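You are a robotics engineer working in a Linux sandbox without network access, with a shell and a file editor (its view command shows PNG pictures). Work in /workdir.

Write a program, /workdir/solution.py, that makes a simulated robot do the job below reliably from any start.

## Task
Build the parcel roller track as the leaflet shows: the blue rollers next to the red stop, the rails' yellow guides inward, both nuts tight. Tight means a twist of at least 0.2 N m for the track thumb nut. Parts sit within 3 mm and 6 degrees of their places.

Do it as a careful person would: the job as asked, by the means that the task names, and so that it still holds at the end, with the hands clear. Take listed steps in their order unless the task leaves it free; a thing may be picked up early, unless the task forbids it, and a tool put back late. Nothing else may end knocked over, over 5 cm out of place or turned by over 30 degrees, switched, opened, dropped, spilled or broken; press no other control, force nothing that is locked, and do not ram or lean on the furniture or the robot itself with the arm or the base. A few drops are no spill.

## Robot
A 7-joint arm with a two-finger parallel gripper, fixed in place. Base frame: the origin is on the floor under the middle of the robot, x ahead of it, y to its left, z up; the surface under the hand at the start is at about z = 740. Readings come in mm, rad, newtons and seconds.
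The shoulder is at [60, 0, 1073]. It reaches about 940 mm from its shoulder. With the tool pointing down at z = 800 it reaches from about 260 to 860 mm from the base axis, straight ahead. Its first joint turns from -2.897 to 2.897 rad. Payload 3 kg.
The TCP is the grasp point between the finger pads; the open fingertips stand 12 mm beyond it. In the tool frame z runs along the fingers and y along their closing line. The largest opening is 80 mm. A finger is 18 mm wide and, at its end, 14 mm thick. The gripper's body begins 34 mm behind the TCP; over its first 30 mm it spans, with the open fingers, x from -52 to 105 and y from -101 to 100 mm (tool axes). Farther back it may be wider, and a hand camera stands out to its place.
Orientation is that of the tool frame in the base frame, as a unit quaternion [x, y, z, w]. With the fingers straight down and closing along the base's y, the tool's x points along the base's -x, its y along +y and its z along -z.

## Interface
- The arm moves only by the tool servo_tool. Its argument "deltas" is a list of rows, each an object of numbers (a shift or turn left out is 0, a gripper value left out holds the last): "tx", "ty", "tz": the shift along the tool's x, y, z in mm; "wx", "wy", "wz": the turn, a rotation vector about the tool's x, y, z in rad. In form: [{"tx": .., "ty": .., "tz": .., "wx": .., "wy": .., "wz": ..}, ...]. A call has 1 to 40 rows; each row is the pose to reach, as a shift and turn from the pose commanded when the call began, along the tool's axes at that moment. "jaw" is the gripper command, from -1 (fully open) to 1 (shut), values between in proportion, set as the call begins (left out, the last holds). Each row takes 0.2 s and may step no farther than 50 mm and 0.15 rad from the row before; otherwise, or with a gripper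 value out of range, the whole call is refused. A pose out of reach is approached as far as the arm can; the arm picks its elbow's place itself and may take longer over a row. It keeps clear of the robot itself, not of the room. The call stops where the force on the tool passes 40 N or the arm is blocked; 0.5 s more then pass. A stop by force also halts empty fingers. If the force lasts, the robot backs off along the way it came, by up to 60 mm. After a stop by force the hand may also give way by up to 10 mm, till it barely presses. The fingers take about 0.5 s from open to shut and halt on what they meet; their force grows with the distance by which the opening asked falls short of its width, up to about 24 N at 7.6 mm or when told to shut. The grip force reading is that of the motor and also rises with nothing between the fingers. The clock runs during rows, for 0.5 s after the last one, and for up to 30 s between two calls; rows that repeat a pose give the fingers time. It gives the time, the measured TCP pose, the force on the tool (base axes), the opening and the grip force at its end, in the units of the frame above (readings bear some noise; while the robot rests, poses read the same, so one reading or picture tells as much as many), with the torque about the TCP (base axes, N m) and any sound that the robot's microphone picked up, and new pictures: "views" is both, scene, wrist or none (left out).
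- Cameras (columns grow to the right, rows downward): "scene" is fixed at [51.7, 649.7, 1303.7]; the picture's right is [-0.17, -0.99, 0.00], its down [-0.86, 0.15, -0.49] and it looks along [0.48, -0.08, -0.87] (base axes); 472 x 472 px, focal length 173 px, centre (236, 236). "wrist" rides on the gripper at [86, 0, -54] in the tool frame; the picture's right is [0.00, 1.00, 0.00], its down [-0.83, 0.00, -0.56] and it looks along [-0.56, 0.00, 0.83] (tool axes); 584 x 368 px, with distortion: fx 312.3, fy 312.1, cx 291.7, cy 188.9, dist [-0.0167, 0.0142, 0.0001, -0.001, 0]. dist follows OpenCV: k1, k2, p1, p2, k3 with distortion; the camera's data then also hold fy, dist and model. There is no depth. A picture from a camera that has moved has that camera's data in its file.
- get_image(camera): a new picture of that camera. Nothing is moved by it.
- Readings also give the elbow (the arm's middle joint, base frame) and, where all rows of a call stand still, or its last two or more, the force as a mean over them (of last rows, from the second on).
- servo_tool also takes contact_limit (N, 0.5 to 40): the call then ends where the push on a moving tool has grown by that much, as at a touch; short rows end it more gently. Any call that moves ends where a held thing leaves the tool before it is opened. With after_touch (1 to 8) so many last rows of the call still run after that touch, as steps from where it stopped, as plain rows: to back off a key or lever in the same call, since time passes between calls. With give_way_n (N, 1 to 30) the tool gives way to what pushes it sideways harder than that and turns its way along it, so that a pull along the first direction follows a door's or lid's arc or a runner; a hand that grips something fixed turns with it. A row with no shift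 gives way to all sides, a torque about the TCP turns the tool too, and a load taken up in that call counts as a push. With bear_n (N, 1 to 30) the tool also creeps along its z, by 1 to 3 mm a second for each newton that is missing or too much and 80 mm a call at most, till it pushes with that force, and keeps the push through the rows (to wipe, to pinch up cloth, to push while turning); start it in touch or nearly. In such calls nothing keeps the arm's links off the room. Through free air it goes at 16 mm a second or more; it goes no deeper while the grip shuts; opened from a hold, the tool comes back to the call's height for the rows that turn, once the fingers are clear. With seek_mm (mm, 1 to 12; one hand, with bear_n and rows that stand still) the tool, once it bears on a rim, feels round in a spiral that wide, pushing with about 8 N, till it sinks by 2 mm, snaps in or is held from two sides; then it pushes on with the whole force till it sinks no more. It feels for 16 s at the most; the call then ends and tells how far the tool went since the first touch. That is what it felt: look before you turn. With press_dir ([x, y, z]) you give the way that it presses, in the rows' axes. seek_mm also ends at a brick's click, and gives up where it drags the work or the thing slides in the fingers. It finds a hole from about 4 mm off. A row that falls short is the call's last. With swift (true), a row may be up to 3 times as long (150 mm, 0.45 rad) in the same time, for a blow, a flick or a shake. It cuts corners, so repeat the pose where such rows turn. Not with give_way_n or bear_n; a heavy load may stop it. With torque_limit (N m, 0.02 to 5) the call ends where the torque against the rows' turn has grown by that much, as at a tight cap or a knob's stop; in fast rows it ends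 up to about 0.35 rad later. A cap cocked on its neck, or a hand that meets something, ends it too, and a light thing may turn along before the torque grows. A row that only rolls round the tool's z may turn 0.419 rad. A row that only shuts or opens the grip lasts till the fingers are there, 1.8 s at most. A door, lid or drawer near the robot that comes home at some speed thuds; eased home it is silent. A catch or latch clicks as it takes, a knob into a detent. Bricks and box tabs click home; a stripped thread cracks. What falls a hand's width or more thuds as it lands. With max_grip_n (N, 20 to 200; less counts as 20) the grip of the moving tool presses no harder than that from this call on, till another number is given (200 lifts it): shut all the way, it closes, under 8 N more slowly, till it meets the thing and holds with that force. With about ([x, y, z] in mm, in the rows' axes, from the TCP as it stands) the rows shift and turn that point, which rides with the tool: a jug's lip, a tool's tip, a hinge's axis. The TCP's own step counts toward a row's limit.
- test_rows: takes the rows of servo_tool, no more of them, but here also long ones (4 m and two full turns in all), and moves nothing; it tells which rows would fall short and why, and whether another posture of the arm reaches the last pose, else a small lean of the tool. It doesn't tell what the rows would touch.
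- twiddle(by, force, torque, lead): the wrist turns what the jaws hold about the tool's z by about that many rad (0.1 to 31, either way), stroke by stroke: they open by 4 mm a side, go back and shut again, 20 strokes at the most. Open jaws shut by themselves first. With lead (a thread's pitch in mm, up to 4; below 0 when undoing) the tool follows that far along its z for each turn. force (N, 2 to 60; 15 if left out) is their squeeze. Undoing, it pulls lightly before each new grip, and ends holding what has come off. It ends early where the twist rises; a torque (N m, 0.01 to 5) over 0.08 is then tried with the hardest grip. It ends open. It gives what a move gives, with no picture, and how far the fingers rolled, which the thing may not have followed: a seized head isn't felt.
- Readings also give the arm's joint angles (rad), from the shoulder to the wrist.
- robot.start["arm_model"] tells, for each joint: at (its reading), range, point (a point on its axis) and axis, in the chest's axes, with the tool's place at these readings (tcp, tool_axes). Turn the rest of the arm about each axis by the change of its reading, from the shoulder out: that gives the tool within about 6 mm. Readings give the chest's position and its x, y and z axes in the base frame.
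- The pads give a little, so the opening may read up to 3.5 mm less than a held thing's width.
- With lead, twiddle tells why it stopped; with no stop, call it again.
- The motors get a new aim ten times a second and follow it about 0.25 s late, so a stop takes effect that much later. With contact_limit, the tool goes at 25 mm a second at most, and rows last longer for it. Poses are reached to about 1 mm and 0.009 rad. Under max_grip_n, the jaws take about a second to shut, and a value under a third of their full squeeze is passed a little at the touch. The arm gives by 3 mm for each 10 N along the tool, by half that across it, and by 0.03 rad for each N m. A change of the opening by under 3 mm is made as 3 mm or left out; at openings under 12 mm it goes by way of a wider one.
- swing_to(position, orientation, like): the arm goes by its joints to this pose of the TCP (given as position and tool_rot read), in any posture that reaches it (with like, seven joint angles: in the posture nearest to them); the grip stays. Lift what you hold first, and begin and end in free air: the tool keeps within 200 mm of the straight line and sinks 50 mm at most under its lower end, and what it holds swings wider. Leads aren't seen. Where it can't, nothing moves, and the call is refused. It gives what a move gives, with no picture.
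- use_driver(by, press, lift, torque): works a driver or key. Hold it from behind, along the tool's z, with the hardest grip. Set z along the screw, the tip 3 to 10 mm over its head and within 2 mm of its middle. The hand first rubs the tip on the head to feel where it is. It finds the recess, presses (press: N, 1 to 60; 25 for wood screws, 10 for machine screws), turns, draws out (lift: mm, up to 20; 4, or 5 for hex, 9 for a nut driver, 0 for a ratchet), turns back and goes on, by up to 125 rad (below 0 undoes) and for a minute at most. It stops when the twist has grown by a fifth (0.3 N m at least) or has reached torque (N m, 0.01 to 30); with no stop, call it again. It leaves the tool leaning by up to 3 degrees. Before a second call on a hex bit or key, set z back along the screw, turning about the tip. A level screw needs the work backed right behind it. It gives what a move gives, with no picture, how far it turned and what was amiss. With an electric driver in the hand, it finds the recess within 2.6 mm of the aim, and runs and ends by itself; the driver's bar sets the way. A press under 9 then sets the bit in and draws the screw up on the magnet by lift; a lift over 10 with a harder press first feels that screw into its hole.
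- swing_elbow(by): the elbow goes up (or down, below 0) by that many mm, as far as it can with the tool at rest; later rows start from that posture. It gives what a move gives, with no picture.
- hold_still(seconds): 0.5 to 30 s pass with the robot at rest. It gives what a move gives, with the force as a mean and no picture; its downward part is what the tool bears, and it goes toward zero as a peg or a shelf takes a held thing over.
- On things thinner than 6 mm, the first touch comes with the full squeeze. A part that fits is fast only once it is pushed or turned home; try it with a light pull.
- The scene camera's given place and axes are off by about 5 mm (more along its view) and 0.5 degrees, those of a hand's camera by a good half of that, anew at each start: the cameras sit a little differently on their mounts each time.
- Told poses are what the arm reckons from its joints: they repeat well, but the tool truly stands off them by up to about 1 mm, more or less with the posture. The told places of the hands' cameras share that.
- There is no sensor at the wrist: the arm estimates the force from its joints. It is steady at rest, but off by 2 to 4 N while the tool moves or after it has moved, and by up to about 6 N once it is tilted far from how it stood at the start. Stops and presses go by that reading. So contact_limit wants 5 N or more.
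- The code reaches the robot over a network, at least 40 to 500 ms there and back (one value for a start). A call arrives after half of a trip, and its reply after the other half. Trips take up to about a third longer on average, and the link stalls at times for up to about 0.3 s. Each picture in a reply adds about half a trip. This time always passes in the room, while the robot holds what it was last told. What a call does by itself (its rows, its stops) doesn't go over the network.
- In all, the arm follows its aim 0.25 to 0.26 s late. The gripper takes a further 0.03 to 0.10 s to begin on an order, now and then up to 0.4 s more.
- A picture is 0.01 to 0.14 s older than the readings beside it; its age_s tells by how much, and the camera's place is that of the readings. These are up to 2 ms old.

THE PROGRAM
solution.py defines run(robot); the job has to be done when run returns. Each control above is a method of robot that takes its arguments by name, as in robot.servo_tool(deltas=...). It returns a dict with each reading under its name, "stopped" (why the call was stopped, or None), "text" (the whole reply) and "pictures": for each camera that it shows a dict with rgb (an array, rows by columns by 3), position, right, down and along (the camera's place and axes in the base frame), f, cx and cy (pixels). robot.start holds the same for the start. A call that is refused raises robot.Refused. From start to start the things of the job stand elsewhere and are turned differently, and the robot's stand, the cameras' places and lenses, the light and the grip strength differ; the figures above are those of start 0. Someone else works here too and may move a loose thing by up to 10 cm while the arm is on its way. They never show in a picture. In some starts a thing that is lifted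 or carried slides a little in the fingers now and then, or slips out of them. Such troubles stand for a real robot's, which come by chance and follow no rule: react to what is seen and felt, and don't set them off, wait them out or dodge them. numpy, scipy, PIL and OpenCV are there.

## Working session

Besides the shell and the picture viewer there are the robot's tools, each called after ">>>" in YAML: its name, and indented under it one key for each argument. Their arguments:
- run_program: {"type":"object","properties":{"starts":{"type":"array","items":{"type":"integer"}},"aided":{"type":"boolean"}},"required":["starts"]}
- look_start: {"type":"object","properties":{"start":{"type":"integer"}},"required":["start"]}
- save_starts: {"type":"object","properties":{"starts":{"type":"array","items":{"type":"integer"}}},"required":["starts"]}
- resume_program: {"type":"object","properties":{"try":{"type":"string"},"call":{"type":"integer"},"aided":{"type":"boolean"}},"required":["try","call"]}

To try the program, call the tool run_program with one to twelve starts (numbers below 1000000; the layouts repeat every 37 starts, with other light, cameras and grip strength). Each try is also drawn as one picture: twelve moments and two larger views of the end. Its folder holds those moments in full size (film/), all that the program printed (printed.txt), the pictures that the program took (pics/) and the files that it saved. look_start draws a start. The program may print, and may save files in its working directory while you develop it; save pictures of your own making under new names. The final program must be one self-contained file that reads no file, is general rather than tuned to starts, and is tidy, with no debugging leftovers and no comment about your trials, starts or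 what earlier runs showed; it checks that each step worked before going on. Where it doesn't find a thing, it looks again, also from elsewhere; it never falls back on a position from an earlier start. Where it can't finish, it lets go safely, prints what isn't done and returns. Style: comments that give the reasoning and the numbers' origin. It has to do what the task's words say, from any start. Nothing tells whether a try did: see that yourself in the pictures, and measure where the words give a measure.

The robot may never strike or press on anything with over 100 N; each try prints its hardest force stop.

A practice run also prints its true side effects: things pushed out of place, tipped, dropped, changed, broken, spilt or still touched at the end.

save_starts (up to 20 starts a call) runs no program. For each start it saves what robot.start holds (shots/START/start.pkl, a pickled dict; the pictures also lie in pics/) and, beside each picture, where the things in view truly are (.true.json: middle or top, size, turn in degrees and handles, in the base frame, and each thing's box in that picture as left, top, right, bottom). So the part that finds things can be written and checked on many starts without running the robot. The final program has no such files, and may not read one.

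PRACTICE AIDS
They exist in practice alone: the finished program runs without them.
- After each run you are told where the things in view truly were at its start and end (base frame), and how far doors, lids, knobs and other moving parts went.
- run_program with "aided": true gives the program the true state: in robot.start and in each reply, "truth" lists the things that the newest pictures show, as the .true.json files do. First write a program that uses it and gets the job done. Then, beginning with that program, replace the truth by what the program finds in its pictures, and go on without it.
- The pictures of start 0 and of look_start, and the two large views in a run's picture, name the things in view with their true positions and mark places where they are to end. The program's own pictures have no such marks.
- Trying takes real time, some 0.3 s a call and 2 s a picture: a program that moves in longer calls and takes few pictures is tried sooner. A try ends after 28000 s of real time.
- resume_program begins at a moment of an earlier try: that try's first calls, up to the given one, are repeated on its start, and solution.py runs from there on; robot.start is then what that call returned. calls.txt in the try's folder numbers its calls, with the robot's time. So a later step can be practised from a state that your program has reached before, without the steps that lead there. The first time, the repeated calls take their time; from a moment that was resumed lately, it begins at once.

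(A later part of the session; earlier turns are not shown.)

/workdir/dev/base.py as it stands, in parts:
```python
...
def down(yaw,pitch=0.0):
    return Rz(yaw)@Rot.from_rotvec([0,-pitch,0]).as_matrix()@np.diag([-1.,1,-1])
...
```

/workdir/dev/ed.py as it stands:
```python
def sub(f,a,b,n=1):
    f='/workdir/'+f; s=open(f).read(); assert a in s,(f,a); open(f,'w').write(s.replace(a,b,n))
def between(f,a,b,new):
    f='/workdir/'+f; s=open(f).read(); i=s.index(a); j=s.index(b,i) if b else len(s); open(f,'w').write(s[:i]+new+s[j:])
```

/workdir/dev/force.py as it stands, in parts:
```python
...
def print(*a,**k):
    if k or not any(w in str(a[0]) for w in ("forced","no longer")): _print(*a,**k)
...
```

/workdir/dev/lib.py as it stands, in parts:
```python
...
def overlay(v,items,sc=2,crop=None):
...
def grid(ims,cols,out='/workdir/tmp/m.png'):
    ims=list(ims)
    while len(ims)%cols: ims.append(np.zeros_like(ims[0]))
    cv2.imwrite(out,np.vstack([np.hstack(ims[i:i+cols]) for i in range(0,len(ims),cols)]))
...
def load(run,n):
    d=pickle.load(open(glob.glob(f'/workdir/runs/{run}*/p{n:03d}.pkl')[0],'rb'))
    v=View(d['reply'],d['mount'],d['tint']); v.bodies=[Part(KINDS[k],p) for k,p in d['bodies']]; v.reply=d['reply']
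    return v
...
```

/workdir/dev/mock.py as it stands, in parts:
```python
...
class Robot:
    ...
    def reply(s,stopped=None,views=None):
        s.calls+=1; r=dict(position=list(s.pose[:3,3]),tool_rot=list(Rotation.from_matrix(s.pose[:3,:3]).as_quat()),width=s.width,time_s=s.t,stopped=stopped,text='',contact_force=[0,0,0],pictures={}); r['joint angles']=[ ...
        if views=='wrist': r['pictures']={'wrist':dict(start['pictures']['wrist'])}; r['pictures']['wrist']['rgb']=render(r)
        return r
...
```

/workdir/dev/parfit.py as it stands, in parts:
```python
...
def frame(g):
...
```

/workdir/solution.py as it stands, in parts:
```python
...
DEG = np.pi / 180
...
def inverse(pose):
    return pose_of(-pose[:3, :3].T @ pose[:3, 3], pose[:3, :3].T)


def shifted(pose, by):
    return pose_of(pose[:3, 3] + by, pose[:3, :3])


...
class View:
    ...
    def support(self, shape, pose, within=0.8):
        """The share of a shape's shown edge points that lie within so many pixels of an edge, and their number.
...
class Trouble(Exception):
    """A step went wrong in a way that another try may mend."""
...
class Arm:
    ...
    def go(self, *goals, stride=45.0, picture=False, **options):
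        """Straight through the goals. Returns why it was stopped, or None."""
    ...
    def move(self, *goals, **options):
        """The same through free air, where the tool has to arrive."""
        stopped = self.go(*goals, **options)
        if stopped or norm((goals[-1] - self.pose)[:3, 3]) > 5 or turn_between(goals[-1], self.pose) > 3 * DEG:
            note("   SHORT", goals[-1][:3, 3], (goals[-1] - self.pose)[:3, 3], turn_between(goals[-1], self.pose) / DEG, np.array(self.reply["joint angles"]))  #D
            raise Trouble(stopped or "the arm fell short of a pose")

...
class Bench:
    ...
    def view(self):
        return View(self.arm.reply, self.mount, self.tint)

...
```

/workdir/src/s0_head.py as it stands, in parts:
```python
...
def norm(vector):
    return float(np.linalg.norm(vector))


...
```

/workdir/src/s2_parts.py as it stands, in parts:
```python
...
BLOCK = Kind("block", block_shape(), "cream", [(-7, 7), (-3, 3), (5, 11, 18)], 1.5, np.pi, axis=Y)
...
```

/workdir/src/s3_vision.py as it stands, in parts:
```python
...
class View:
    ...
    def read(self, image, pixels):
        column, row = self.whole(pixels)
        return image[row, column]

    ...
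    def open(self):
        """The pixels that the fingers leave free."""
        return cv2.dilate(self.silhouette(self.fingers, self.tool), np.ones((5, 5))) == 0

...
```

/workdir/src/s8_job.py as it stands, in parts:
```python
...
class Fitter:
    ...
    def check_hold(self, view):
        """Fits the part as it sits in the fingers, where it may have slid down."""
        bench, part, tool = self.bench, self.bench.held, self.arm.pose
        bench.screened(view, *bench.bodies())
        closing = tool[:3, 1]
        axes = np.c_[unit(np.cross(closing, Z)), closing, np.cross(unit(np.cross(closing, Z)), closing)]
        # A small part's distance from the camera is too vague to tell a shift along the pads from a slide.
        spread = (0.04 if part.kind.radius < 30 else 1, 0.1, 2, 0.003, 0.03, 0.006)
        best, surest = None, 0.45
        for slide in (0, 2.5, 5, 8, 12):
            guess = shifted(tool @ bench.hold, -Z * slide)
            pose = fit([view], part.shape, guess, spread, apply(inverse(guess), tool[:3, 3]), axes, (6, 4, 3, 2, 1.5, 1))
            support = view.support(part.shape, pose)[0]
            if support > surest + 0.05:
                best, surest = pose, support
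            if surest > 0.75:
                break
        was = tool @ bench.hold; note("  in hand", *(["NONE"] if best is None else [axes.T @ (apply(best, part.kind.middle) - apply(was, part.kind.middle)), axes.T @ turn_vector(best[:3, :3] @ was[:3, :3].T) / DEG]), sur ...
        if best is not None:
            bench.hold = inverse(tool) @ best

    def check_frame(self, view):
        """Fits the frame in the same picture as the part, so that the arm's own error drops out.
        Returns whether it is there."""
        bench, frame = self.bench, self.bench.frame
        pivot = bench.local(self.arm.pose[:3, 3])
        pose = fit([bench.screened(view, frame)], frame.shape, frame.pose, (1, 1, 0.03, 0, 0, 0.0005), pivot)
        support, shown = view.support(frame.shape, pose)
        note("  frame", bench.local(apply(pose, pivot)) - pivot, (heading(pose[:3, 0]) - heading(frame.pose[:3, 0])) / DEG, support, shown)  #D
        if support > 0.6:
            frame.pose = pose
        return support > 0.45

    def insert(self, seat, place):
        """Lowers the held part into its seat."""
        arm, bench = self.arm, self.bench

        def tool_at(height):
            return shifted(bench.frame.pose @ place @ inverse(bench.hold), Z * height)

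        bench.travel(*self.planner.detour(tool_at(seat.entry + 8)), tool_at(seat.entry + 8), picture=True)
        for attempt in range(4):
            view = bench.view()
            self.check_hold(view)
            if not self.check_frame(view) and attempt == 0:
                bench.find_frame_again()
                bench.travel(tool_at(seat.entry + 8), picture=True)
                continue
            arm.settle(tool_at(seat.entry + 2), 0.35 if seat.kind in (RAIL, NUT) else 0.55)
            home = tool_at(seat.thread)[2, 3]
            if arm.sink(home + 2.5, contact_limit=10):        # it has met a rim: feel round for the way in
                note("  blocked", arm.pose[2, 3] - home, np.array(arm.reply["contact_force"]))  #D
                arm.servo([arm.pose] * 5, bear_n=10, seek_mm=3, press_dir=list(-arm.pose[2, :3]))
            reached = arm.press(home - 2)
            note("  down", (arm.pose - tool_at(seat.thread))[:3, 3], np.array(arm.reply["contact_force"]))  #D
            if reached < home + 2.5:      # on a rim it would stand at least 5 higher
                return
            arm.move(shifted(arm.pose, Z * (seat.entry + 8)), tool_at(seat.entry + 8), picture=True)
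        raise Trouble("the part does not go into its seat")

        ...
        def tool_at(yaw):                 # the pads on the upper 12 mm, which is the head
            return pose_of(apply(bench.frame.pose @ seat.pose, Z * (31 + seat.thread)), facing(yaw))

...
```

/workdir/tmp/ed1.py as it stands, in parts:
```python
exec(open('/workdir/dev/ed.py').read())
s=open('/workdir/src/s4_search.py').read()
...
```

```bash
cd /workdir; cat src/s0_head.py src/s1_shapes.py src/s2_parts.py
```

```text
"""Builds the parcel roller track in the order of its leaflet.

    1     the frame stands on the table
    2, 3  five bearing blocks into the far wall, five into the wall with the label
    4, 5  three steel rollers, then two blue ones at the end with the socket
    6     the red stop into its socket
    7     two rails onto the pins, their yellow guides inward
    8     two thumb nuts onto the studs, tight

Everything is found with the hand camera, by fitting the edges of a model of
each part to the picture. Lengths are in mm, angles in rad. A pose is a 4 x 4
matrix that takes a part's own coordinates to the robot's base frame.
"""
import re
from collections import Counter
from contextlib import suppress
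from functools import cache, cached_property
from heapq import heappop, heappush
from itertools import count, permutations, product

import cv2
import numpy as np
from scipy.ndimage import gaussian_filter1d, maximum_filter
from scipy.spatial.transform import Rotation

X, Y, Z = np.eye(3)
DEG = np.pi / 180


# ---------------------------------------------------------------- poses

def pose_of(place=(0, 0, 0), axes=None):
    pose = np.eye(4)
    pose[:3, 3] = place
    if axes is not None:
        pose[:3, :3] = axes
    return pose


def turn(vector):
    """The rotation matrix of a rotation vector."""
    return cv2.Rodrigues(np.asarray(vector, float))[0]


def turn_vector(axes):
    return Rotation.from_matrix(axes).as_rotvec()


def apply(pose, points):
    return np.asarray(points, float) @ pose[:3, :3].T + pose[:3, 3]


def inverse(pose):
    return pose_of(-pose[:3, :3].T @ pose[:3, 3], pose[:3, :3].T)


def shifted(pose, by):
    return pose_of(pose[:3, 3] + by, pose[:3, :3])


def nudged(pose, twist, axes=np.eye(3)):
    """The pose shifted by twist[:3] and turned on the spot by twist[3:], along the given axes."""
    return pose_of(pose[:3, 3] + axes @ twist[:3], turn(axes @ twist[3:]) @ pose[:3, :3])


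def norm(vector):
    return float(np.linalg.norm(vector))


def unit(vectors):
    return vectors / np.maximum(np.linalg.norm(vectors, axis=-1, keepdims=True), 1e-9)


def heading(vector):
    return float(np.arctan2(vector[1], vector[0]))


def level(angle):
    """The level unit vector with this heading, or one for each of many."""
    return np.array([np.cos(angle), np.sin(angle), 0 * angle]).T


def all_round(number):
    """So many evenly spaced headings."""
    return 2 * np.pi * np.arange(number) / number


def wrapped(angle, period=2 * np.pi):
    return (angle + period / 2) % period - period / 2


def angle_between(a, b):
    return float(np.arccos(np.clip(unit(a) @ unit(b), -1, 1)))


# ---------------------------------------------------------------- shapes

class Shape:
    """A rigid body: the edges that show in a picture, and the solids that hide things."""

    def __init__(self, step):
        self.step = step                  # spacing of the sample points on its edges
        self.points = np.zeros((0, 3))
        self.tangents = np.zeros((0, 3))
        self.bends = []                   # (points, tangents, the normals of the faces on both sides)
        self.boxes = []                   # (low corner, high corner)
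        self.drums = []                   # (middle, radius, half length), all along z
        self.hollows = []                 # like boxes; they hide what is in them, but have room for it

    def spaced(self, a, b):
        """Points along a straight edge, short of its corners, and their direction."""
        a, b = np.array(a, float), np.array(b, float)
        number = max(1, round(norm(b - a) / self.step) - 1)
        share = np.arange(1, number + 1)[:, None] / (number + 1)
        return a + share * (b - a), np.tile(unit(b - a), (number, 1))

    def add(self, points, tangents):
        self.points = np.vstack([self.points, points])
        self.tangents = np.vstack([self.tangents, tangents])

    def line(self, a, b):
        self.add(*self.spaced(a, b))

    def path(self, corners):
        for a, b in zip(corners, corners[1:]):
            self.line(a, b)

    def rectangle(self, x, y, z):
        self.path([(x[i], y[k], z) for i, k in ((0, 0), (1, 0), (1, 1), (0, 1), (0, 0))])

    def circle(self, middle, radius):
        spokes = level(all_round(max(12, round(2 * np.pi * radius / self.step))))
        self.add(middle + radius * spokes, np.cross(Z, spokes))

    def solid(self, x, y, z):
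        self.boxes.append(tuple(np.sort(np.array([x, y, z], float), axis=1).T))

    def hollow(self, x, y, z):
        self.hollows.append(tuple(np.array([x, y, (z[0], np.inf)]).T))
        self.rectangle(x, y, z[1])

    def chamfer(self, x, y, z, by):
        """The end of a part with the half sizes x and y: from z[0] to z[1] it tapers by so much on all sides."""
        self.solid((by - x, x - by), (by - y, y - by), z)
        signs, end = np.array([(1, 1, 0), (-1, 1, 0), (-1, -1, 0), (1, -1, 0)]), Z * np.sign(z[1] - z[0])
        wide, narrow = signs * (x, y, 0) + Z * z[0], signs * (x - by, y - by, 0) + Z * z[1]
        for k in range(4):
            side = (signs[k] + signs[k - 1]) / 2
            slant = unit(side * abs(z[1] - z[0]) + end * by)
            self.bends.append((*self.spaced(wide[k], wide[k - 1]), np.array([side, slant])))
            self.bends.append((*self.spaced(narrow[k], narrow[k - 1]), np.array([slant, end])))

    def drum(self, radius, z):
        self.drums.append((Z * np.mean(z), radius, abs(z[1] - z[0]) / 2))
        for height in z:
            self.circle(Z * height, radius)

    def hides(self, points, eye):
        """Which points lie behind this body as seen from eye (all in its own coordinates)."""
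        def through(low, high):
            a, b = (low - points) / ray, (high - points) / ray
            return np.maximum(np.minimum(a, b).max(1), 0) < np.minimum(np.maximum(a, b).min(1), 1)

        skin = 0.15                       # so that a body does not hide its own surface
        ray = eye - points
        ray[np.abs(ray) < 1e-9] = 1e-9
        close = through(self.corners.min(0), self.corners.max(0))
        if not close.any():
            return close
        points, ray = points[close], ray[close]
        hidden = np.zeros(len(points), bool)
        for low, high in self.boxes:
            hidden |= through(low + skin, high - skin)
        for middle, radius, half in self.drums:
            start = points - middle
            square = (ray[:, :2] ** 2).sum(1)
            nearest = -(start[:, :2] * ray[:, :2]).sum(1) / square
            inside = nearest ** 2 - ((start[:, :2] ** 2).sum(1) - (radius - skin) ** 2) / square
            chord = np.sqrt(np.maximum(inside, 0))
            a, b = (skin - half - start[:, 2]) / ray[:, 2], (half - skin - start[:, 2]) / ray[:, 2]
            enter = np.maximum(nearest - chord, np.minimum(a, b))
            leave = np.minimum(nearest + chord, np.maximum(a, b))
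            hidden |= np.maximum(enter, 0) < np.minimum(leave, 1)
        close[close] = hidden
        return close

    def outline(self, pose, eye):
        """The edge points and directions (own coordinates) that show from eye, with the drums' contours."""
        pieces, eye = [(self.points, self.tangents)], apply(inverse(pose), eye)
        for points, tangents, faces in self.bends:
            # A slight bend shows only as a contour, or where the light from above falls mostly on one side of it.
            if np.prod(faces @ (eye - points[0])) < 0 or np.ptp(np.maximum(faces @ pose[2, :3], 0)) > 0.5:
                pieces.append((points, tangents))
        for middle, radius, half in self.drums:
            away = norm((eye - middle)[:2])
            if away > radius:
                for side in (-1, 1):
                    rim = middle + radius * level(heading(eye - middle) + side * np.arccos(radius / away))
                    pieces.append(self.spaced(rim - half * Z, rim + half * Z))
        points, tangents = (np.vstack(part) for part in zip(*pieces))
        seen = ~self.hides(points, eye)
        return points[seen], tangents[seen]

    def surface(self, step):
        """Points all over the solids, at most this far apart."""
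        def spread(low, high):
            return np.linspace(low, high, int(np.ceil((high - low) / step)) + 1)
        points = []
        for low, high in self.boxes:
            grid = np.array(list(product(*map(spread, low, high))))
            points.append(grid[(np.isclose(grid, low) | np.isclose(grid, high)).any(1)])
        for middle, radius, half in self.drums:
            rim = level(spread(0, 2 * np.pi * radius) / radius) * radius
            points += [middle + rim + Z * z for z in spread(-half, half)]
            points += [middle + rim * share + Z * z for share in (0.3, 0.65) for z in (-half, half)]
        return np.vstack(points)

    @cached_property
    def skin(self):
        """Enough of them for working out clearances."""
        return self.surface(4)

    @cached_property
    def hulls(self):
        """For each solid, the points that span it."""
        rim = level(all_round(16))
        return ([np.array(list(product(*zip(low, high)))) for low, high in self.boxes]
                + [np.vstack([middle + radius * rim + Z * z for z in (-half, half)])
                   for middle, radius, half in self.drums])

    @cached_property
    def corners(self):
        return np.vstack(self.hulls or [self.points])

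    def distance(self, points):
        """How far each point is from the solids; below zero inside them."""
        gaps = [np.maximum(low - points, points - high) for low, high in self.boxes]
        gaps += [np.c_[np.hypot(*(points - middle)[:, :2].T) - radius, np.abs(points[:, 2] - middle[2]) - half]
                 for middle, radius, half in self.drums]
        away = np.min([np.linalg.norm(np.maximum(gap, 0), axis=1) + np.minimum(gap.max(1), 0) for gap in gaps], axis=0)
        return np.max([away] + [np.minimum(points - low, high - points).min(1) for low, high in self.hollows], axis=0)

    @cached_property
    def field(self):
        """The lowest corner of a grid of 8 mm round the shape, and the distances on that grid."""
        low, high = self.corners.min(0) - 12, self.corners.max(0) + 20
        grid = np.moveaxis(np.mgrid[tuple(slice(a, b, 8) for a, b in zip(low, high))], 0, -1)
        return low, self.distance(grid.reshape(-1, 3)).reshape(grid.shape[:3])

    def gap(self, points):
        """The least of the distances, up to 12; the grid sorts out the many points that are farther."""
        low, field = self.field
        index = np.rint((points - low) / 8).astype(int)
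        inside = ((index >= 0) & (index < field.shape)).all(1)
        return self.distance(points[inside][field[tuple(index[inside].T)] < 19]).min(initial=12)


# ---------------------------------------------------------------- the kit and the hand
# All sizes are measured from pictures of the parts, to about 0.2 mm.

TABLE = 740.0
WALL_TOP = 30.0                           # heights above the table
BOSS_TOP = 42.0
STATIONS = (-100, -50, 0, 50, 100)        # of the pockets, along the frame
POCKET_Y, PIN_Y, PIN_X, SOCKET_X = 64.0, 80.0, 125.0, 129.5


def frame_shape():
    """x points to the end with the socket; the wall with the label is the one at -y."""
    shape = Shape(5)
    shape.solid((-140.2, 140.2), (-88, 88), (0, 6))
    for side in (-1, 1):
        wall = (side * 53.4, side * 88)
        shape.solid((-140.2, 140.2), wall, (0, WALL_TOP))
        shape.rectangle((-140.2, 140.2), wall, WALL_TOP)
        shape.line((-140.2, wall[0], 6), (140.2, wall[0], 6))
        for x in STATIONS:
            shape.hollow((x - 11.2, x + 11.2), (side * POCKET_Y - 7.2, side * POCKET_Y + 7.2), (20, WALL_TOP))
        for x, top in ((-PIN_X, 53), (0, 58), (PIN_X, 53)):
            shape.drums.append((np.array([x, side * PIN_Y, (WALL_TOP + BOSS_TOP) / 2]), 6, 6))
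            shape.drums.append((np.array([x, side * PIN_Y, (BOSS_TOP + top) / 2]), 3, (top - BOSS_TOP) / 2))
    shape.solid((SOCKET_X - 10.4, SOCKET_X + 10.4), (-34.5, 34.5), (0, 28))
    shape.rectangle((SOCKET_X - 10.4, SOCKET_X + 10.4), (-34.5, 34.5), 28)
    shape.hollow((SOCKET_X - 8.4, SOCKET_X + 8.4), (-31.4, 31.4), (6, 28))
    return shape


def block_shape():
    """20 x 12 x 22 with a chamfered slot for the axle."""
    shape = Shape(1.6)
    shape.chamfer(10, 6, (1.2, 0), 1.2)
    shape.solid((-10, 10), (-6, 6), (1.2, 14))
    profile = [(10, 1.2), (10, 22), (5.25, 22), (3.35, 19), (3.35, 14)]
    profile += [(-x, z) for x, z in reversed(profile)]
    for x, z in profile[1:-1]:
        shape.line((x, -6, z), (x, 6, z))
    for side in (-1, 1):
        shape.path([(x, side * 6, z) for x, z in profile])
        shape.solid((side * 3.35, side * 10), (-6, 6), (1.2, 19))
        shape.solid((side * 5.25, side * 10), (-6, 6), (1.2, 22))
    return shape


def roller_shape():
    """The origin is its middle and z its axis."""
    shape = Shape(3)
    for radius, half in ((13, 48.1), (12.7, 50.1), (2.9, 68.8)):      # tube, black end caps, axle
        shape.drum(radius, (-half, half))
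    return shape


def stop_shape():
    """Only the chamfers tell its foot from its top and its sides."""
    shape = Shape(2)
    shape.chamfer(7, 30, (1.6, 0), 1.6)
    shape.solid((-7, 7), (-30, 30), (1.6, 61.4))
    shape.chamfer(7, 30, (61.4, 62.2), 1.6)
    for x, y in product((-7, 7), (-30, 30)):
        shape.line((x, y, 1.6), (x, y, 61.4))
    return shape


def rail_shape():
    """The origin is under the middle hole; the yellow guide stands on the plate's edge at -y."""
    shape = Shape(4)
    shape.solid((-135, 135), (-25, 9), (0, 4))
    shape.solid((-135, 135), (-25, -21.1), (0, 21.6))
    shape.rectangle((-135, 135), (-21.1, 9), 4)
    shape.rectangle((-135, 135), (-25, -21.1), 21.6)
    # The plate's rim mirrors what is round it. Its lower edges are set in, so that they count only from below.
    shape.rectangle((-134.5, 134.5), (-24.5, 8.5), 0)
    for x, y in product((-135, 135), (-25, -21.1)):
        shape.line((x, y, 4), (x, y, 21.6))
    for x, z in product((-PIN_X, 0, PIN_X), (0, 4)):
        shape.circle(np.array([x, 0, z]), 3.6)
    return shape


def nut_shape():
    shape = Shape(2)
    shape.drum(8.9, (0, 20.7))
    shape.drum(13.7, (20.7, 30.6))
    return shape


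def leaflet_shape():
    """An A3 board; y runs up it and z points out of its face."""
    shape = Shape(8)
    shape.solid((-210, 210), (-3, 297), (-5, 0))
    shape.rectangle((-210, 210), (0, 297), 0)
    return shape


def finger_shape(opening, margin=0.0):
    """Both fingers in the tool frame: 18 wide and 14 thick at the pads, then flaring to 27."""
    shape = Shape(4)
    for side in (-1, 1):
        for inner, outer, z in ((0, 14, (-6, 12)), (8, 19, (-12, -6)), (11, 24, (-18, -12)), (13, 27, (-34, -18))):
            shape.solid((-9 - margin, 9 + margin),
                        side * (opening / 2 + np.array([inner - margin, outer + margin])),
                        (z[0], z[1] + margin))
    return shape


def pad_shape():
    """The borders of the black pads on the fully open fingers, in the tool frame."""
    shape = Shape(0.5)
    for side in (-1, 1):
        shape.line((9, side * 49.2, -5), (9, side * 49.2, 7))
        shape.line((7, side * 48.2, -6), (-7, side * 48.2, -6))
        shape.line((7.5, side * 41, 10.5), (7.5, side * 48, 10.5))
    return shape


@cache
def hand_shape(opening):
    shape = finger_shape(opening)
    shape.solid((-21, 21), (-100, 100), (-46, -36))           # the palm: it touches things 37 behind the TCP
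    shape.solid((-32, 32), (-104, 104), (-130, -46))
    shape.solid((-53, -28), (-19, 19), (-82, -43))            # a box on one side
    shape.solid((28, 111), (-20, 20), (-100, -45))            # the camera on the other
    shape.drum(55, (-300, -100))                              # the wrist
    return shape


UPRIGHT = np.eye(3)
LEVEL = turn(X * 90 * DEG)                # a part's z lies level and its y points up


class Kind:
    """What all parts of one sort have in common."""

    def __init__(self, name, shape, colour, core, slack, period, axis=Z, stance=UPRIGHT, raised=0.0):
        self.name, self.shape, self.colour = name, shape, colour
        self.core = np.array(list(product(*core)), float)   # inner points: they bear its colour in any view
        self.middle = self.core.mean(0)
        self.radius = np.linalg.norm(shape.skin - self.middle, axis=1).max()
        self.slack = slack                # how finely it is searched for
        self.period = period              # the turn about the upright after which it looks the same
        self.axis = axis                  # the one about which a turn changes its looks the least
        self.stance = stance              # its axes as it is laid out ...
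        self.raised = raised              # ... and how far above the table

    def height(self, axes):
        """How high its middle is over its lowest point when it is turned this way."""
        return -((self.shape.corners - self.middle) @ axes[2]).min()

    def pose(self, middle, axes):
        return pose_of(middle - axes @ self.middle, axes)


FRAME = Kind("frame", frame_shape(), "green", [(-110, -75, -25, 25, 75, 110), (-62, 0, 62), (3,)], 6, 2 * np.pi)
LEAFLET = Kind("leaflet", leaflet_shape(), "paper", [(-195, -10, 10, 195), (15, 55, 95, 135), (-1,)], 8, 2 * np.pi,
               stance=turn(X * 60 * DEG))
BLOCK = Kind("block", block_shape(), "cream", [(-7, 7), (-3, 3), (5, 11, 18)], 1.5, np.pi, axis=Y)
ROLLERS = STEEL, BLUE = [Kind(f"{colour} roller", roller_shape(), colour, [(-5, 5), (-5, 5), (-36, -12, 12, 36)],
                              3, np.pi, stance=LEVEL, raised=6.1)         # they lie on a board
                         for colour in ("steel", "blue")]
BOARD = np.mgrid[-45:46:5, -13:-12, -52:53:4].reshape(3, -1).T            # the piece of it under one roller
STOP = Kind("stop", stop_shape(), "red", [(-3, 3), (-23, 23), (9, 32, 55)], 2.5, np.pi, axis=X)
RAIL = Kind("rail", rail_shape(), "yellow", [range(-120, 121, 30), (-23,), (18,)], 3, 2 * np.pi, axis=X)
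NUT = Kind("nut", nut_shape(), "black", [(-4, 4), (-4, 4), (6, 16, 26)], 1.5, 0)
```

```bash
cd /workdir; cat src/s6_grips.py; cat dev/final.py
```

```text
# ---------------------------------------------------------------- grips and seats

class Grip:
    def __init__(self, pose, width, cost, give=3.5):
        self.pose, self.width, self.cost = pose, width, cost      # the tool's pose in the part's coordinates
        self.give = give                  # how far under the width the jaws may shut on the part

    @property
    def opening(self):
        """3.5 mm to spare on each side; to under 12 mm the jaws would go by way of a wider opening."""
        return max(round(self.width) + 7, 13)

    def clears(self, points):
        return hand_shape(self.opening).distance(apply(inverse(self.pose), points)).min() > 1.5


def pinches(kind, closing, width, anchors, cost=0.0, top=Z, within=180):
    """The grips that close along one axis of a part, coming from within so many degrees of its top, in steps
    of 5 round that axis. Each anchor is a point for the pads to cover, how far the tips pass it, and a cost."""
    grips = []
    for (anchor, past, extra), angle, flip in product(anchors, range(-within, min(within + 1, 180), 5), (1, -1)):
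        y, z = flip * closing, turn(closing * angle * DEG) @ -top
        grips.append(Grip(pose_of(anchor - z * (12 - past), np.c_[np.cross(y, z), y, z]), width, cost + extra))
    return [grip for grip in grips if grip.clears(kind.shape.corners)]


def roller_pinches(kind, width, anchors, within):
    return [grip for spin in np.arange(-20, 21, 5) * DEG
            for grip in pinches(kind, level(spin), width, anchors, top=level(spin + 90 * DEG), within=within)]


@cache
def grips_of(kind):
    if kind is BLOCK:
        # By its top, 8 deep leaves the tips 4 over the wall, and 6 lifts the palm over the stop.
        # The anchors beside the middle are for one that lies, or stands close to something.
        top = [((0, 0, 18), 4, 0), ((0, 0, 19), 3, 0.7)]
        places = [(aside, z, past) for aside in (-1, 0, 1) for z in (18, 12, 6) for past in (4, 2)]
        return (pinches(kind, X, 20, top + [((0, 4 * y, z), past, 3.5 - past / 2) for y, z, past in places])
                + pinches(kind, Y, 12, top + [((6 * x, 0, z), past, 3.5 - past / 2) for x, z, past in places], cost=1.2)
                + pinches(kind, Z, 22, [((0, y, 11), 4, 0) for y in (-3, 3)], cost=4, top=Y))
    if kind in ROLLERS:                   # 6 past the axis keeps the tips over the socket
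        tube = [((0, 0, z), past, abs(z) / 8 + (6 - past) ** 2 / 4) for z in (0, -12, 12, -28, 28) for past in (6, 4, 2)]
        return roller_pinches(kind, 26, tube, 55)
    if kind is STOP:                      # 13 deep keeps the tips over the blue roller
        return (pinches(kind, X, 14, [((0, y, z), 6, abs(y) / 10 + (55 - z) / 8) for y in (0, -22, 22) for z in (55, 32, 9)])
                + pinches(kind, Y, 60, [((x, 0, z), 4, (52 - z) / 20) for x in (-4, 0, 4) for z in (52, 32)], cost=1.5)
                + pinches(kind, Z, 62, [((x, y, 31), 4, 0) for x in (-2, 2) for y in (-20, 0, 20)], cost=3, top=X))
    if kind is RAIL:                      # by the guide, just beside the stud; lying on the guide, by the plate
        places = [(side * x, past, (x - 16) / 10 + (6 - past) / 2) for x in (16, 22, 28, 40) for side in (-1, 1) for past in (6, 3)]
        return (pinches(kind, Y, 4, [((x, -23, 16.6), past, cost) for x, past, cost in places], within=30)
                + pinches(kind, Z, 4, [((x, 4, 2), past, cost) for x, past, cost in places], cost=2, top=Y, within=30))
    return [grip for spin in all_round(24)[:12]               # the nut by its head; upside down, by its shank
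            for width, z, cost in ((27, 26, 0), (18, 9, 2))
            for grip in pinches(kind, level(spin), width, [((0, 0, z), 5, 0)], cost)]


def grabs(part):
    """Grips from above that are askew to a part and hold it by its edges, to lift it out of a tight place."""
    kind, grips = part.kind, []
    surface = kind.shape.surface(1.5) - kind.middle
    ahead = heading(part.pose[:3, :3] @ kind.axis)
    for yaw, pitch, roll in product(ahead + all_round(24), (-30, -15, 0, 15, 30), (-24, -12, 0, 12, 24)):
        axes = part.pose[:3, :3].T @ facing(yaw, pitch * DEG) @ turn(X * roll * DEG)
        turned = surface @ axes
        for aside in np.linspace(-1, 1, 7) * min(0.45 * kind.radius, 40):
            points = turned[np.abs(turned[:, 0] - aside) < 9] - X * aside
            for depth in (7, 11, 16) if len(points) else ():
                tips = points[:, 2].min() + depth
                between = points[points[:, 2] < tips]
                low, high = between[:, 1].min(), between[:, 1].max()
                # Both pads have to touch well inside their rims, and within 30 degrees of opposite each other.
                inner = between[(np.abs(between[:, 0]) < 6) & (between[:, 2] < tips - 3)]
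                left, right = inner[inner[:, 1] < low + 1.2], inner[inner[:, 1] > high - 1.2]
                skew = angle_between(right.mean(0) - left.mean(0), Y) / DEG if len(left) and len(right) else 90
                if skew < 30 and high - low < 70:
                    pose = pose_of(kind.middle + axes @ (aside, (low + high) / 2, tips - 12), axes)
                    cost = 15 * abs(aside) / kind.radius + 30 / depth + skew / 5 + (high - low) / 10
                    grips.append(Grip(pose, high - low, cost, give=0.7 * (high - low)))
    return [grip for grip in grips if grip.clears(kind.shape.skin)]


@cache
def twins(kind):
    """The turns of a part that leave it as it was."""
    if kind in ROLLERS:
        return [pose_of(axes=turn(Y * flip) @ turn(Z * spin * DEG)) for flip in (0, np.pi) for spin in range(-20, 21, 5)]
    return [pose_of(axes=turn(Z * angle)) for angle in all_round({RAIL: 1, NUT: 24}.get(kind, 2))]


THREAD = 6.4                              # how high over the rail a nut rests on its stud before it is turned


class Seat:
    """Where a part belongs, in the frame's coordinates."""

    def __init__(self, name, kind, place, entry, axes=UPRIGHT):
        self.name, self.kind, self.pose = name, kind, pose_of(place, axes)
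        self.entry = entry                # from how far above that it may meet something
        self.thread = THREAD if kind is NUT else 0.0  # how far it still has to be screwed down
        self.part = None
        self.tight = kind is not NUT

    @property
    def done(self):
        return bool(self.part) and self.tight

    def admit(self, part, frame):
        """Counts a part as seated if it sits here; a little stricter than the task's 3 mm and 6 degrees."""
        kind, off = self.kind, inverse(frame.pose @ self.pose) @ part.pose
        shift = apply(off, kind.middle) - kind.middle
        thread = np.clip(shift[2], 0, THREAD) if kind is NUT else 0.0
        if kind.shape.boxes:
            angle = min(turn_between(off, twin) for twin in twins(kind))
        else:                             # round parts may have any spin
            angle = min(angle_between(off[:3, 2], twin[:3, 2]) for twin in twins(kind))
        if norm(shift) < 20: note("  off seat", shift, angle / DEG)  #D
        # A nut that stands upright this close to the stud's axis can only be on the stud.
        if norm((shift - Z * thread) * (0.3, 0.3, 1) if kind is NUT else shift) < 2.5 and angle < 5 * DEG:
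            self.part, self.thread = part, thread
        return self.part is part


def leaflet_steps():
    """The seats in the leaflet's order. Within a step the middle comes first: there the choice of grips
    is smallest, and no steel roller has to pass over another. The near rail goes on last, because
    it would be in the palm's way when the other is taken from beside the frame."""
    walls = (("far", 1), ("near", -1))
    seats = [Seat(f"block at {x} in the {wall} wall", BLOCK, (x, side * POCKET_Y, 20), 10)
             for wall, side in walls for x in sorted(STATIONS, key=abs)]
    seats += [Seat(f"{kind.name} at {x}", kind, (x, 0, 37), 8, LEVEL)
              for kind, stations in ((STEEL, (0, -50, -100)), (BLUE, (50, 100))) for x in stations]
    seats += [Seat("red stop", STOP, (SOCKET_X, 0, 6), 22)]
    seats += [Seat(f"{wall} rail", RAIL, (0, side * PIN_Y, BOSS_TOP), 16, turn(Z * (1 - side) * np.pi / 2))
              for wall, side in walls]
    return seats + [Seat(f"{wall} nut", NUT, (0, side * PIN_Y, BOSS_TOP + 4), 12) for wall, side in walls]


import glob
src=''.join(open(f).read() for f in sorted(glob.glob('/workdir/src/s*.py')))
open('/workdir/solution.py','w').write('\n'.join(l for l in src.rstrip().split('\n') if not l.endswith('#D'))+'\n')
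```

```bash
cd /workdir; grep -c "in hand" runs/0{29,30,31,32}*/log.txt | awk -F: '{s+=$2} END {print s}'; grep -n -B4 -A6 "in hand NONE" runs/0{29,30,31,32}*/log.txt | cut -c1-200 | head -120; grep -n "blocked" runs/0{29,30,31,32}*/log.txt | cut -c1-200
```

```text
954
runs/032_start135/log.txt-109-  new block [224.69 -179.17 10.71] up [-0.00 -0.00 1.00] 0.85 ((0.81 1.00 0.00 1.00) (0.90 1.00 0.00 1.00) (0.85 1.00 0.00 1.00))
runs/032_start135/log.txt-110-  plan cost 2.56 [264.82 -154.53 10.70] -> [50.00 -64.00 20.00] width 20 leans (10 10) yaws (21 -21) room 7.66 2.71 95
runs/032_start135/log.txt-111-[p40]  hover [0.29 0.43 0.00] 2.01 ()
runs/032_start135/log.txt-112-  shut None 19.00 [0.13 -0.21 0.41]
runs/032_start135/log.txt:113:[p41]  in hand NONE 0.45
runs/032_start135/log.txt-114-  frame [-0.02 -0.46 -0.04] -0.16 0.77 127
runs/032_start135/log.txt-115-   stop: stopped in row 2: the force on the tool changed by as much as was aske ()
runs/032_start135/log.txt-116-  blocked 9.00 [-2.30 0.10 0.30]
runs/032_start135/log.txt-117-  press 7.70 [6.00 -10.90 28.20]
runs/032_start135/log.txt-118-  down [1.89 2.45 5.70] [10.70 -4.40 9.80]
runs/032_start135/log.txt-119-   SHORT [331.41 498.75 804.10] [5.81 -1.55 3.70] 0.42 [0.88 0.57 0.19 2.01 -0.05 0.74 0.38]
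runs/029_start54/log.txt:62:  blocked 6.82 [0.40 -2.40 -0.80]
runs/029_start66/log.txt:201:  blocked 5.79 [-1.60 -0.50 1.20]
runs/029_start70/log.txt:249:  blocked 1.77 [0.60 -0.30 2.80]
runs/030_start111/log.txt:195:  blocked 14.80 [-1.20 -1.20 -2.80]
runs/030_start111/log.txt:222:  blocked 0.11 [-0.60 -0.40 -1.00]
runs/030_start112/log.txt:67:  blocked 7.37 [-0.70 1.30 0.70]
runs/030_start113/log.txt:122:  blocked 8.02 [2.30 -4.30 0.90]
runs/030_start114/log.txt:72:  blocked 6.67 [0.60 -0.20 0.00]
runs/030_start121/log.txt:92:  blocked 7.57 [-0.70 -2.00 0.30]
runs/030_start122/log.txt:66:  blocked 7.59 [-1.90 -2.20 -0.20]
runs/031_start125/log.txt:258:  blocked 5.74 [-0.50 -0.10 0.50]
runs/032_start135/log.txt:116:  blocked 9.00 [-2.30 0.10 0.30]
runs/032_start137/log.txt:211:  blocked 14.08 [0.50 -0.90 -2.10]
runs/032_start141/log.txt:32:  blocked 6.85 [-0.20 2.00 0.40]
runs/032_start142/log.txt:213:  blocked 6.18 [-1.70 0.40 -0.50]
runs/032_start144/log.txt:230:  blocked 6.73 [0.10 -0.80 2.70]
runs/032_start145/log.txt:72:  blocked 6.92 [-2.70 0.30 1.80]
```

```bash
cd /workdir; cat > tmp/c4.py <<'E'
exec(open('/workdir/dev/lib.py').read())
ims=[]
for n in (40,41,42,47):
    v=load('032_start135',n)
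    print(n,[b.kind.name for b in v.bodies][:4], v.reply['width'])
    held=[b for b in v.bodies if norm(b.middle-v.tool[:3,3])<30 and b.kind is BLOCK]
    ims.append(overlay(v,[(b.shape,b.pose) for b in held],4,(v.tool[:3,3],260)))
grid(ims,4)
E
python tmp/c4.py; grep -h -A4 "blocked" runs/0{29,30,31,32}*/log.txt | cut -c1-160 | grep -v "^--" | head -90
```

```text
40 ['frame', 'leaflet', 'block', 'block'] 26.9
41 ['frame', 'leaflet', 'block', 'block'] 21.8
42 ['frame', 'leaflet', 'block', 'block'] 19.4
47 ['frame', 'leaflet', 'block', 'block'] 19.0
  blocked 6.82 [0.40 -2.40 -0.80]
   stop: stopped in row 5: it sank and bears again, or is held from two sides;  ()
  press 1.82 [0.70 -1.80 2.90]
  down [-0.97 -0.55 -0.08] [1.10 -0.90 -0.50]
[p23]  inspect 0.86 ((0.87 1.35 0.00 0.82))
  blocked 5.79 [-1.60 -0.50 1.20]
   stop: stopped in row 5: it sank and bears again, or is held from two sides;  ()
  press 0.89 [0.30 0.40 2.60]
  down [-1.46 -0.27 -1.11] [1.20 0.50 0.80]
[p73][p74]  inspect 0.80 ((0.83 1.35 0.00 0.51) (0.93 1.35 0.00 0.95))
  blocked 1.77 [0.60 -0.30 2.80]
   stop: stopped in row 5: it sank and bears again, or is held from two sides;  ()
  press 3.57 [-2.10 -4.20 10.90]
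  down [-0.77 -0.23 1.57] [-0.90 -0.90 2.10]
[p91][p92]  inspect 0.79 ((0.75 1.35 0.08 1.00) (0.82 1.35 0.04 1.00))
  blocked 14.80 [-1.20 -1.20 -2.80]
   stop: stopped in row 5: it sank and bears again, or is held from two sides;  ()
  press 2.20 [0.40 0.70 0.50]
  down [1.67 -1.72 0.30] [-0.60 2.90 -3.00]
[p68][p69]  inspect 0.83 ((0.89 1.35 0.01 0.52) (0.94 1.35 0.00 0.92))
  blocked 0.11 [-0.60 -0.40 -1.00]
   stop: stopped in row 5: it sank and bears again, or is held from two sides;  ()
  press 2.11 [-1.30 -1.30 1.80]
  down [0.76 -0.72 0.11] [-0.50 -0.10 -1.40]
[p77][p78]  inspect 0.87 ((0.89 1.35 0.00 1.00) (0.85 1.35 0.21 1.00))
  blocked 7.37 [-0.70 1.30 0.70]
   stop: stopped in row 5: it sank and bears again, or is held from two sides;  ()
  press 1.47 [-0.40 0.40 4.70]
  down [-0.29 -0.87 -0.43] [-0.10 0.90 1.90]
[p23]  inspect 0.98 ((0.99 1.35 0.00 0.82))
  blocked 8.02 [2.30 -4.30 0.90]
   stop: stopped in row 5: it sank and bears again, or is held from two sides;  ()
  press 2.42 [0.80 -3.80 5.10]
  down [0.78 -0.58 0.42] [1.00 -2.50 1.30]
[p41]  inspect 0.87 ((0.87 1.35 0.00 0.82))
  blocked 6.67 [0.60 -0.20 0.00]
   stop: stopped in row 5: it sank and bears again, or is held from two sides;  ()
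  press 1.77 [0.10 -0.80 3.60]
  down [0.00 -0.58 -0.23] [0.70 0.00 0.40]
[p26]  inspect 0.89 ((0.90 1.35 0.00 0.82))
  blocked 7.57 [-0.70 -2.00 0.30]
   stop: stopped in row 5: it sank and bears again, or is held from two sides;  ()
  press 2.27 [-0.40 -1.50 3.10]
  down [-0.16 -0.09 0.37] [0.00 -0.20 -0.70]
[p35]  inspect 0.98 ((0.98 1.35 0.00 0.82))
  blocked 7.59 [-1.90 -2.20 -0.20]
   stop: stopped in row 5: it sank and bears again, or is held from two sides;  ()
  press 2.19 [-2.30 -2.00 2.80]
  down [0.72 -0.76 0.19] [-1.90 -1.20 -0.10]
[p27]  inspect 0.92 ((0.94 1.35 0.00 0.80))
  blocked 5.74 [-0.50 -0.10 0.50]
   stop: stopped in row 5: it sank and bears again, or is held from two sides;  ()
  press 2.04 [-0.50 -0.70 3.50]
  down [-0.16 -0.04 0.04] [0.20 0.80 -0.10]
[p108][p109]  inspect 0.83 ((0.87 1.35 0.00 1.00) (0.78 1.35 0.10 1.00))
  blocked 9.00 [-2.30 0.10 0.30]
  press 7.70 [6.00 -10.90 28.20]
  down [1.89 2.45 5.70] [10.70 -4.40 9.80]
   SHORT [331.41 498.75 804.10] [5.81 -1.55 3.70] 0.42 [0.88 0.57 0.19 2.01 -0.05 0.74 0.38]
  TROUBLE the arm fell short of a pose
  blocked 14.08 [0.50 -0.90 -2.10]
   stop: stopped in row 5: it sank and bears again, or is held from two sides;  ()
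  press 1.28 [-0.20 -1.00 1.90]
  down [1.25 2.44 -0.72] [0.00 -0.10 -0.60]
[p76][p77]  inspect 0.73 ((0.68 1.35 0.00 0.52) (0.92 1.35 0.00 0.94))
  blocked 6.85 [-0.20 2.00 0.40]
   stop: stopped in row 5: it sank and bears again, or is held from two sides;  ()
  press 1.75 [0.20 2.20 1.50]
  down [-0.31 -0.96 -0.15] [0.70 2.80 -1.60]
[p13]  inspect 0.91 ((0.92 1.35 0.13 0.82))
  blocked 6.18 [-1.70 0.40 -0.50]
   stop: stopped in row 5: it sank and bears again, or is held from two sides;  ()
  press 1.88 [-1.00 -1.20 3.70]
  down [0.48 -1.03 -0.12] [-0.10 0.20 0.10]
[p79][p80]  inspect 0.81 ((0.84 1.35 0.04 1.00) (0.78 1.35 0.14 1.00))
  blocked 6.73 [0.10 -0.80 2.70]
   stop: stopped in row 5: it sank and bears again, or is held from two sides;  ()
  press 2.63 [-0.40 -2.30 8.40]
  down [-0.74 -0.45 0.73] [0.40 0.10 1.90]
[p83][p84]  inspect 0.80 ((0.74 1.35 0.04 1.00) (0.85 1.35 0.03 1.00))
  blocked 6.92 [-2.70 0.30 1.80]
   stop: stopped in row 5: it sank and bears again, or is held from two sides;  ()
  press 1.62 [-3.50 1.20 4.90]
  down [-0.43 0.47 -0.28] [-2.60 2.20 2.00]
[p25]  inspect 0.92 ((0.92 1.35 0.00 0.82))
```

View /workdir/tmp/m.png

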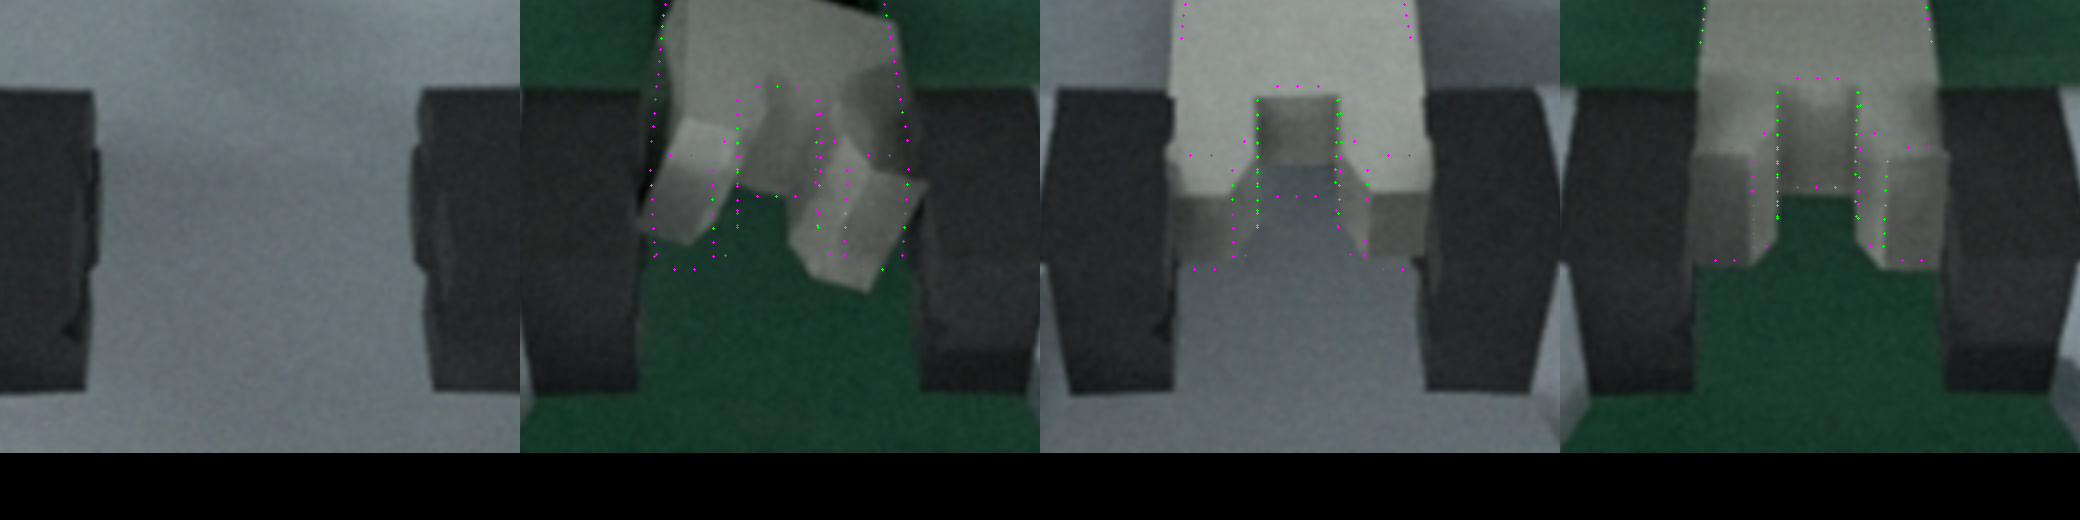

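```bash
cd /workdir; cat > tmp/ed2.py <<'E'
exec(open('/workdir/dev/ed.py').read())
J='src/s8_job.py'
sub(J,'''        """Fits the part as it sits in the fingers, where it may have slid down."""''',
'''        """Fits the part as it sits in the fingers, where it may have slid down. Returns False
        if it has twisted there: then it doesn't fit, and the jaws are no longer as wide as they were."""''')
sub(J,'''            bench.hold = inverse(tool) @ best

''','''            bench.hold = inverse(tool) @ best
        return best is not None or abs(self.arm.width - self.arm.gripping) < 1

''')
sub(J,'''            self.check_hold(view)
            if not self.check_frame''','''            if not self.check_hold(view):
                raise Trouble("the part has twisted in the fingers")
            if not self.check_frame''')
sub(J,'''            arm.move(shifted(arm.pose, Z * (seat.entry + 8)), tool_at(seat.entry + 8), picture=True)
''','''            arm.go(shifted(arm.pose, Z * (seat.entry + 8)))   # by itself, since the tool springs back as it comes free
            arm.move(tool_at(seat.entry + 8), picture=True)
''')
sub(J,'''        support, shown = view.support(frame.shape, pose)
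''','''        support = view.support(frame.shape, pose)[0]
''')
sub(J,'/ DEG, support, shown)  #D','/ DEG, support)  #D')
E
python tmp/ed2.py; python dev/final.py; wc -l solution.py; awk 'length>120 {print FILENAME": "FNR": "length": "$0}' solution.py
```

```text
2036 solution.py
solution.py: 760: 121:     coloured = np.array([view.read(view.coloured(kind.colour), at) & view.inside(at) for view, at in zip(views, pixels)])
solution.py: 885: 123:     over = np.where(np.linalg.norm(skin - part.middle, axis=1) < SUPPORTED, skin[:, 2] - TABLE, np.abs(skin[:, 2] - TABLE))
solution.py: 1115: 124:             number = next((k for k, pose in enumerate(poses) if k == 40 or turn_between(self.pose, pose) > 2.8), len(poses))
solution.py: 1219: 121:         tube = [((0, 0, z), past, abs(z) / 8 + (6 - past) ** 2 / 4) for z in (0, -12, 12, -28, 28) for past in (6, 4, 2)]
solution.py: 1222: 125:         return (pinches(kind, X, 14, [((0, y, z), 6, abs(y) / 10 + (55 - z) / 8) for y in (0, -22, 22) for z in (55, 32, 9)])
solution.py: 1226: 132:         places = [(side * x, past, (x - 16) / 10 + (6 - past) / 2) for x in (16, 22, 28, 40) for side in (-1, 1) for past in (6, 3)]
solution.py: 1263: 121:         return [pose_of(axes=turn(Y * flip) @ turn(Z * spin * DEG)) for flip in (0, np.pi) for spin in range(-20, 21, 5)]
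solution.py: 1455: 121:             tool = pose_of(self.arm.shoulder * (1, 1, 0) + level(yaw) * radius + Z * (TABLE + 290), facing(yaw, 8 * DEG))
solution.py: 1464: 121:         views = [self.look(frame.middle, 260, aside, pitch) for aside, pitch in ((-60, 0), (0, -12), (65, 0), (130, -8))]
solution.py: 1488: 121:                 frame.pose = fit(screened, frame.shape, frame.pose, (5, 5, 0, 0, 0, 0.04), FRAME.middle, reaches=reaches)
solution.py: 1492: 122:         guesses = (each.pose for view in views for each in search(view, FRAME, apply(before, FRAME.middle), 200, 0.2)[:2])
solution.py: 1522: 122:                 if again.score * 300 / away > part.score or norm(again.middle - part.middle) > 1.5 and again.score > 0.75:
solution.py: 1589: 123:             views = [self.look(spot, distance, aside, -8) for aside in ((-50, 50, 160) if attempt == 1 else (-95, 0, 110))]
solution.py: 1652: 122:         return sum(1 + 4 * (turn_between(tool, each) < 20 * DEG) for each in self.tried if norm((tool - each)[:3, 3]) < 8)
solution.py: 1698: 125:         return self.cheapest([part], roller_pinches(kind, 5.8, [((0, 0, z), 4, 0) for z in (-61.5, 61.5)], 25), poses, costs)
solution.py: 1710: 121:         else:                             # blocks and nuts right themselves from up to 24 degrees, the stop from only 10
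solution.py: 1712: 122:             stances = [(kind.stance, 0)] + [(turn(axis * tilt * DEG), abs(tilt) - 9) for axis in (X, Y) for tilt in tilts]
solution.py: 1727: 124:             if len(suiting(grip, part.pose[None])) and (cost := grip.cost + self.arm.strain(part.pose @ grip.pose)) < least:
solution.py: 1839: 121:             pose = fit([view], part.shape, guess, spread, apply(inverse(guess), tool[:3, 3]), axes, (6, 4, 3, 2, 1.5, 1))
```

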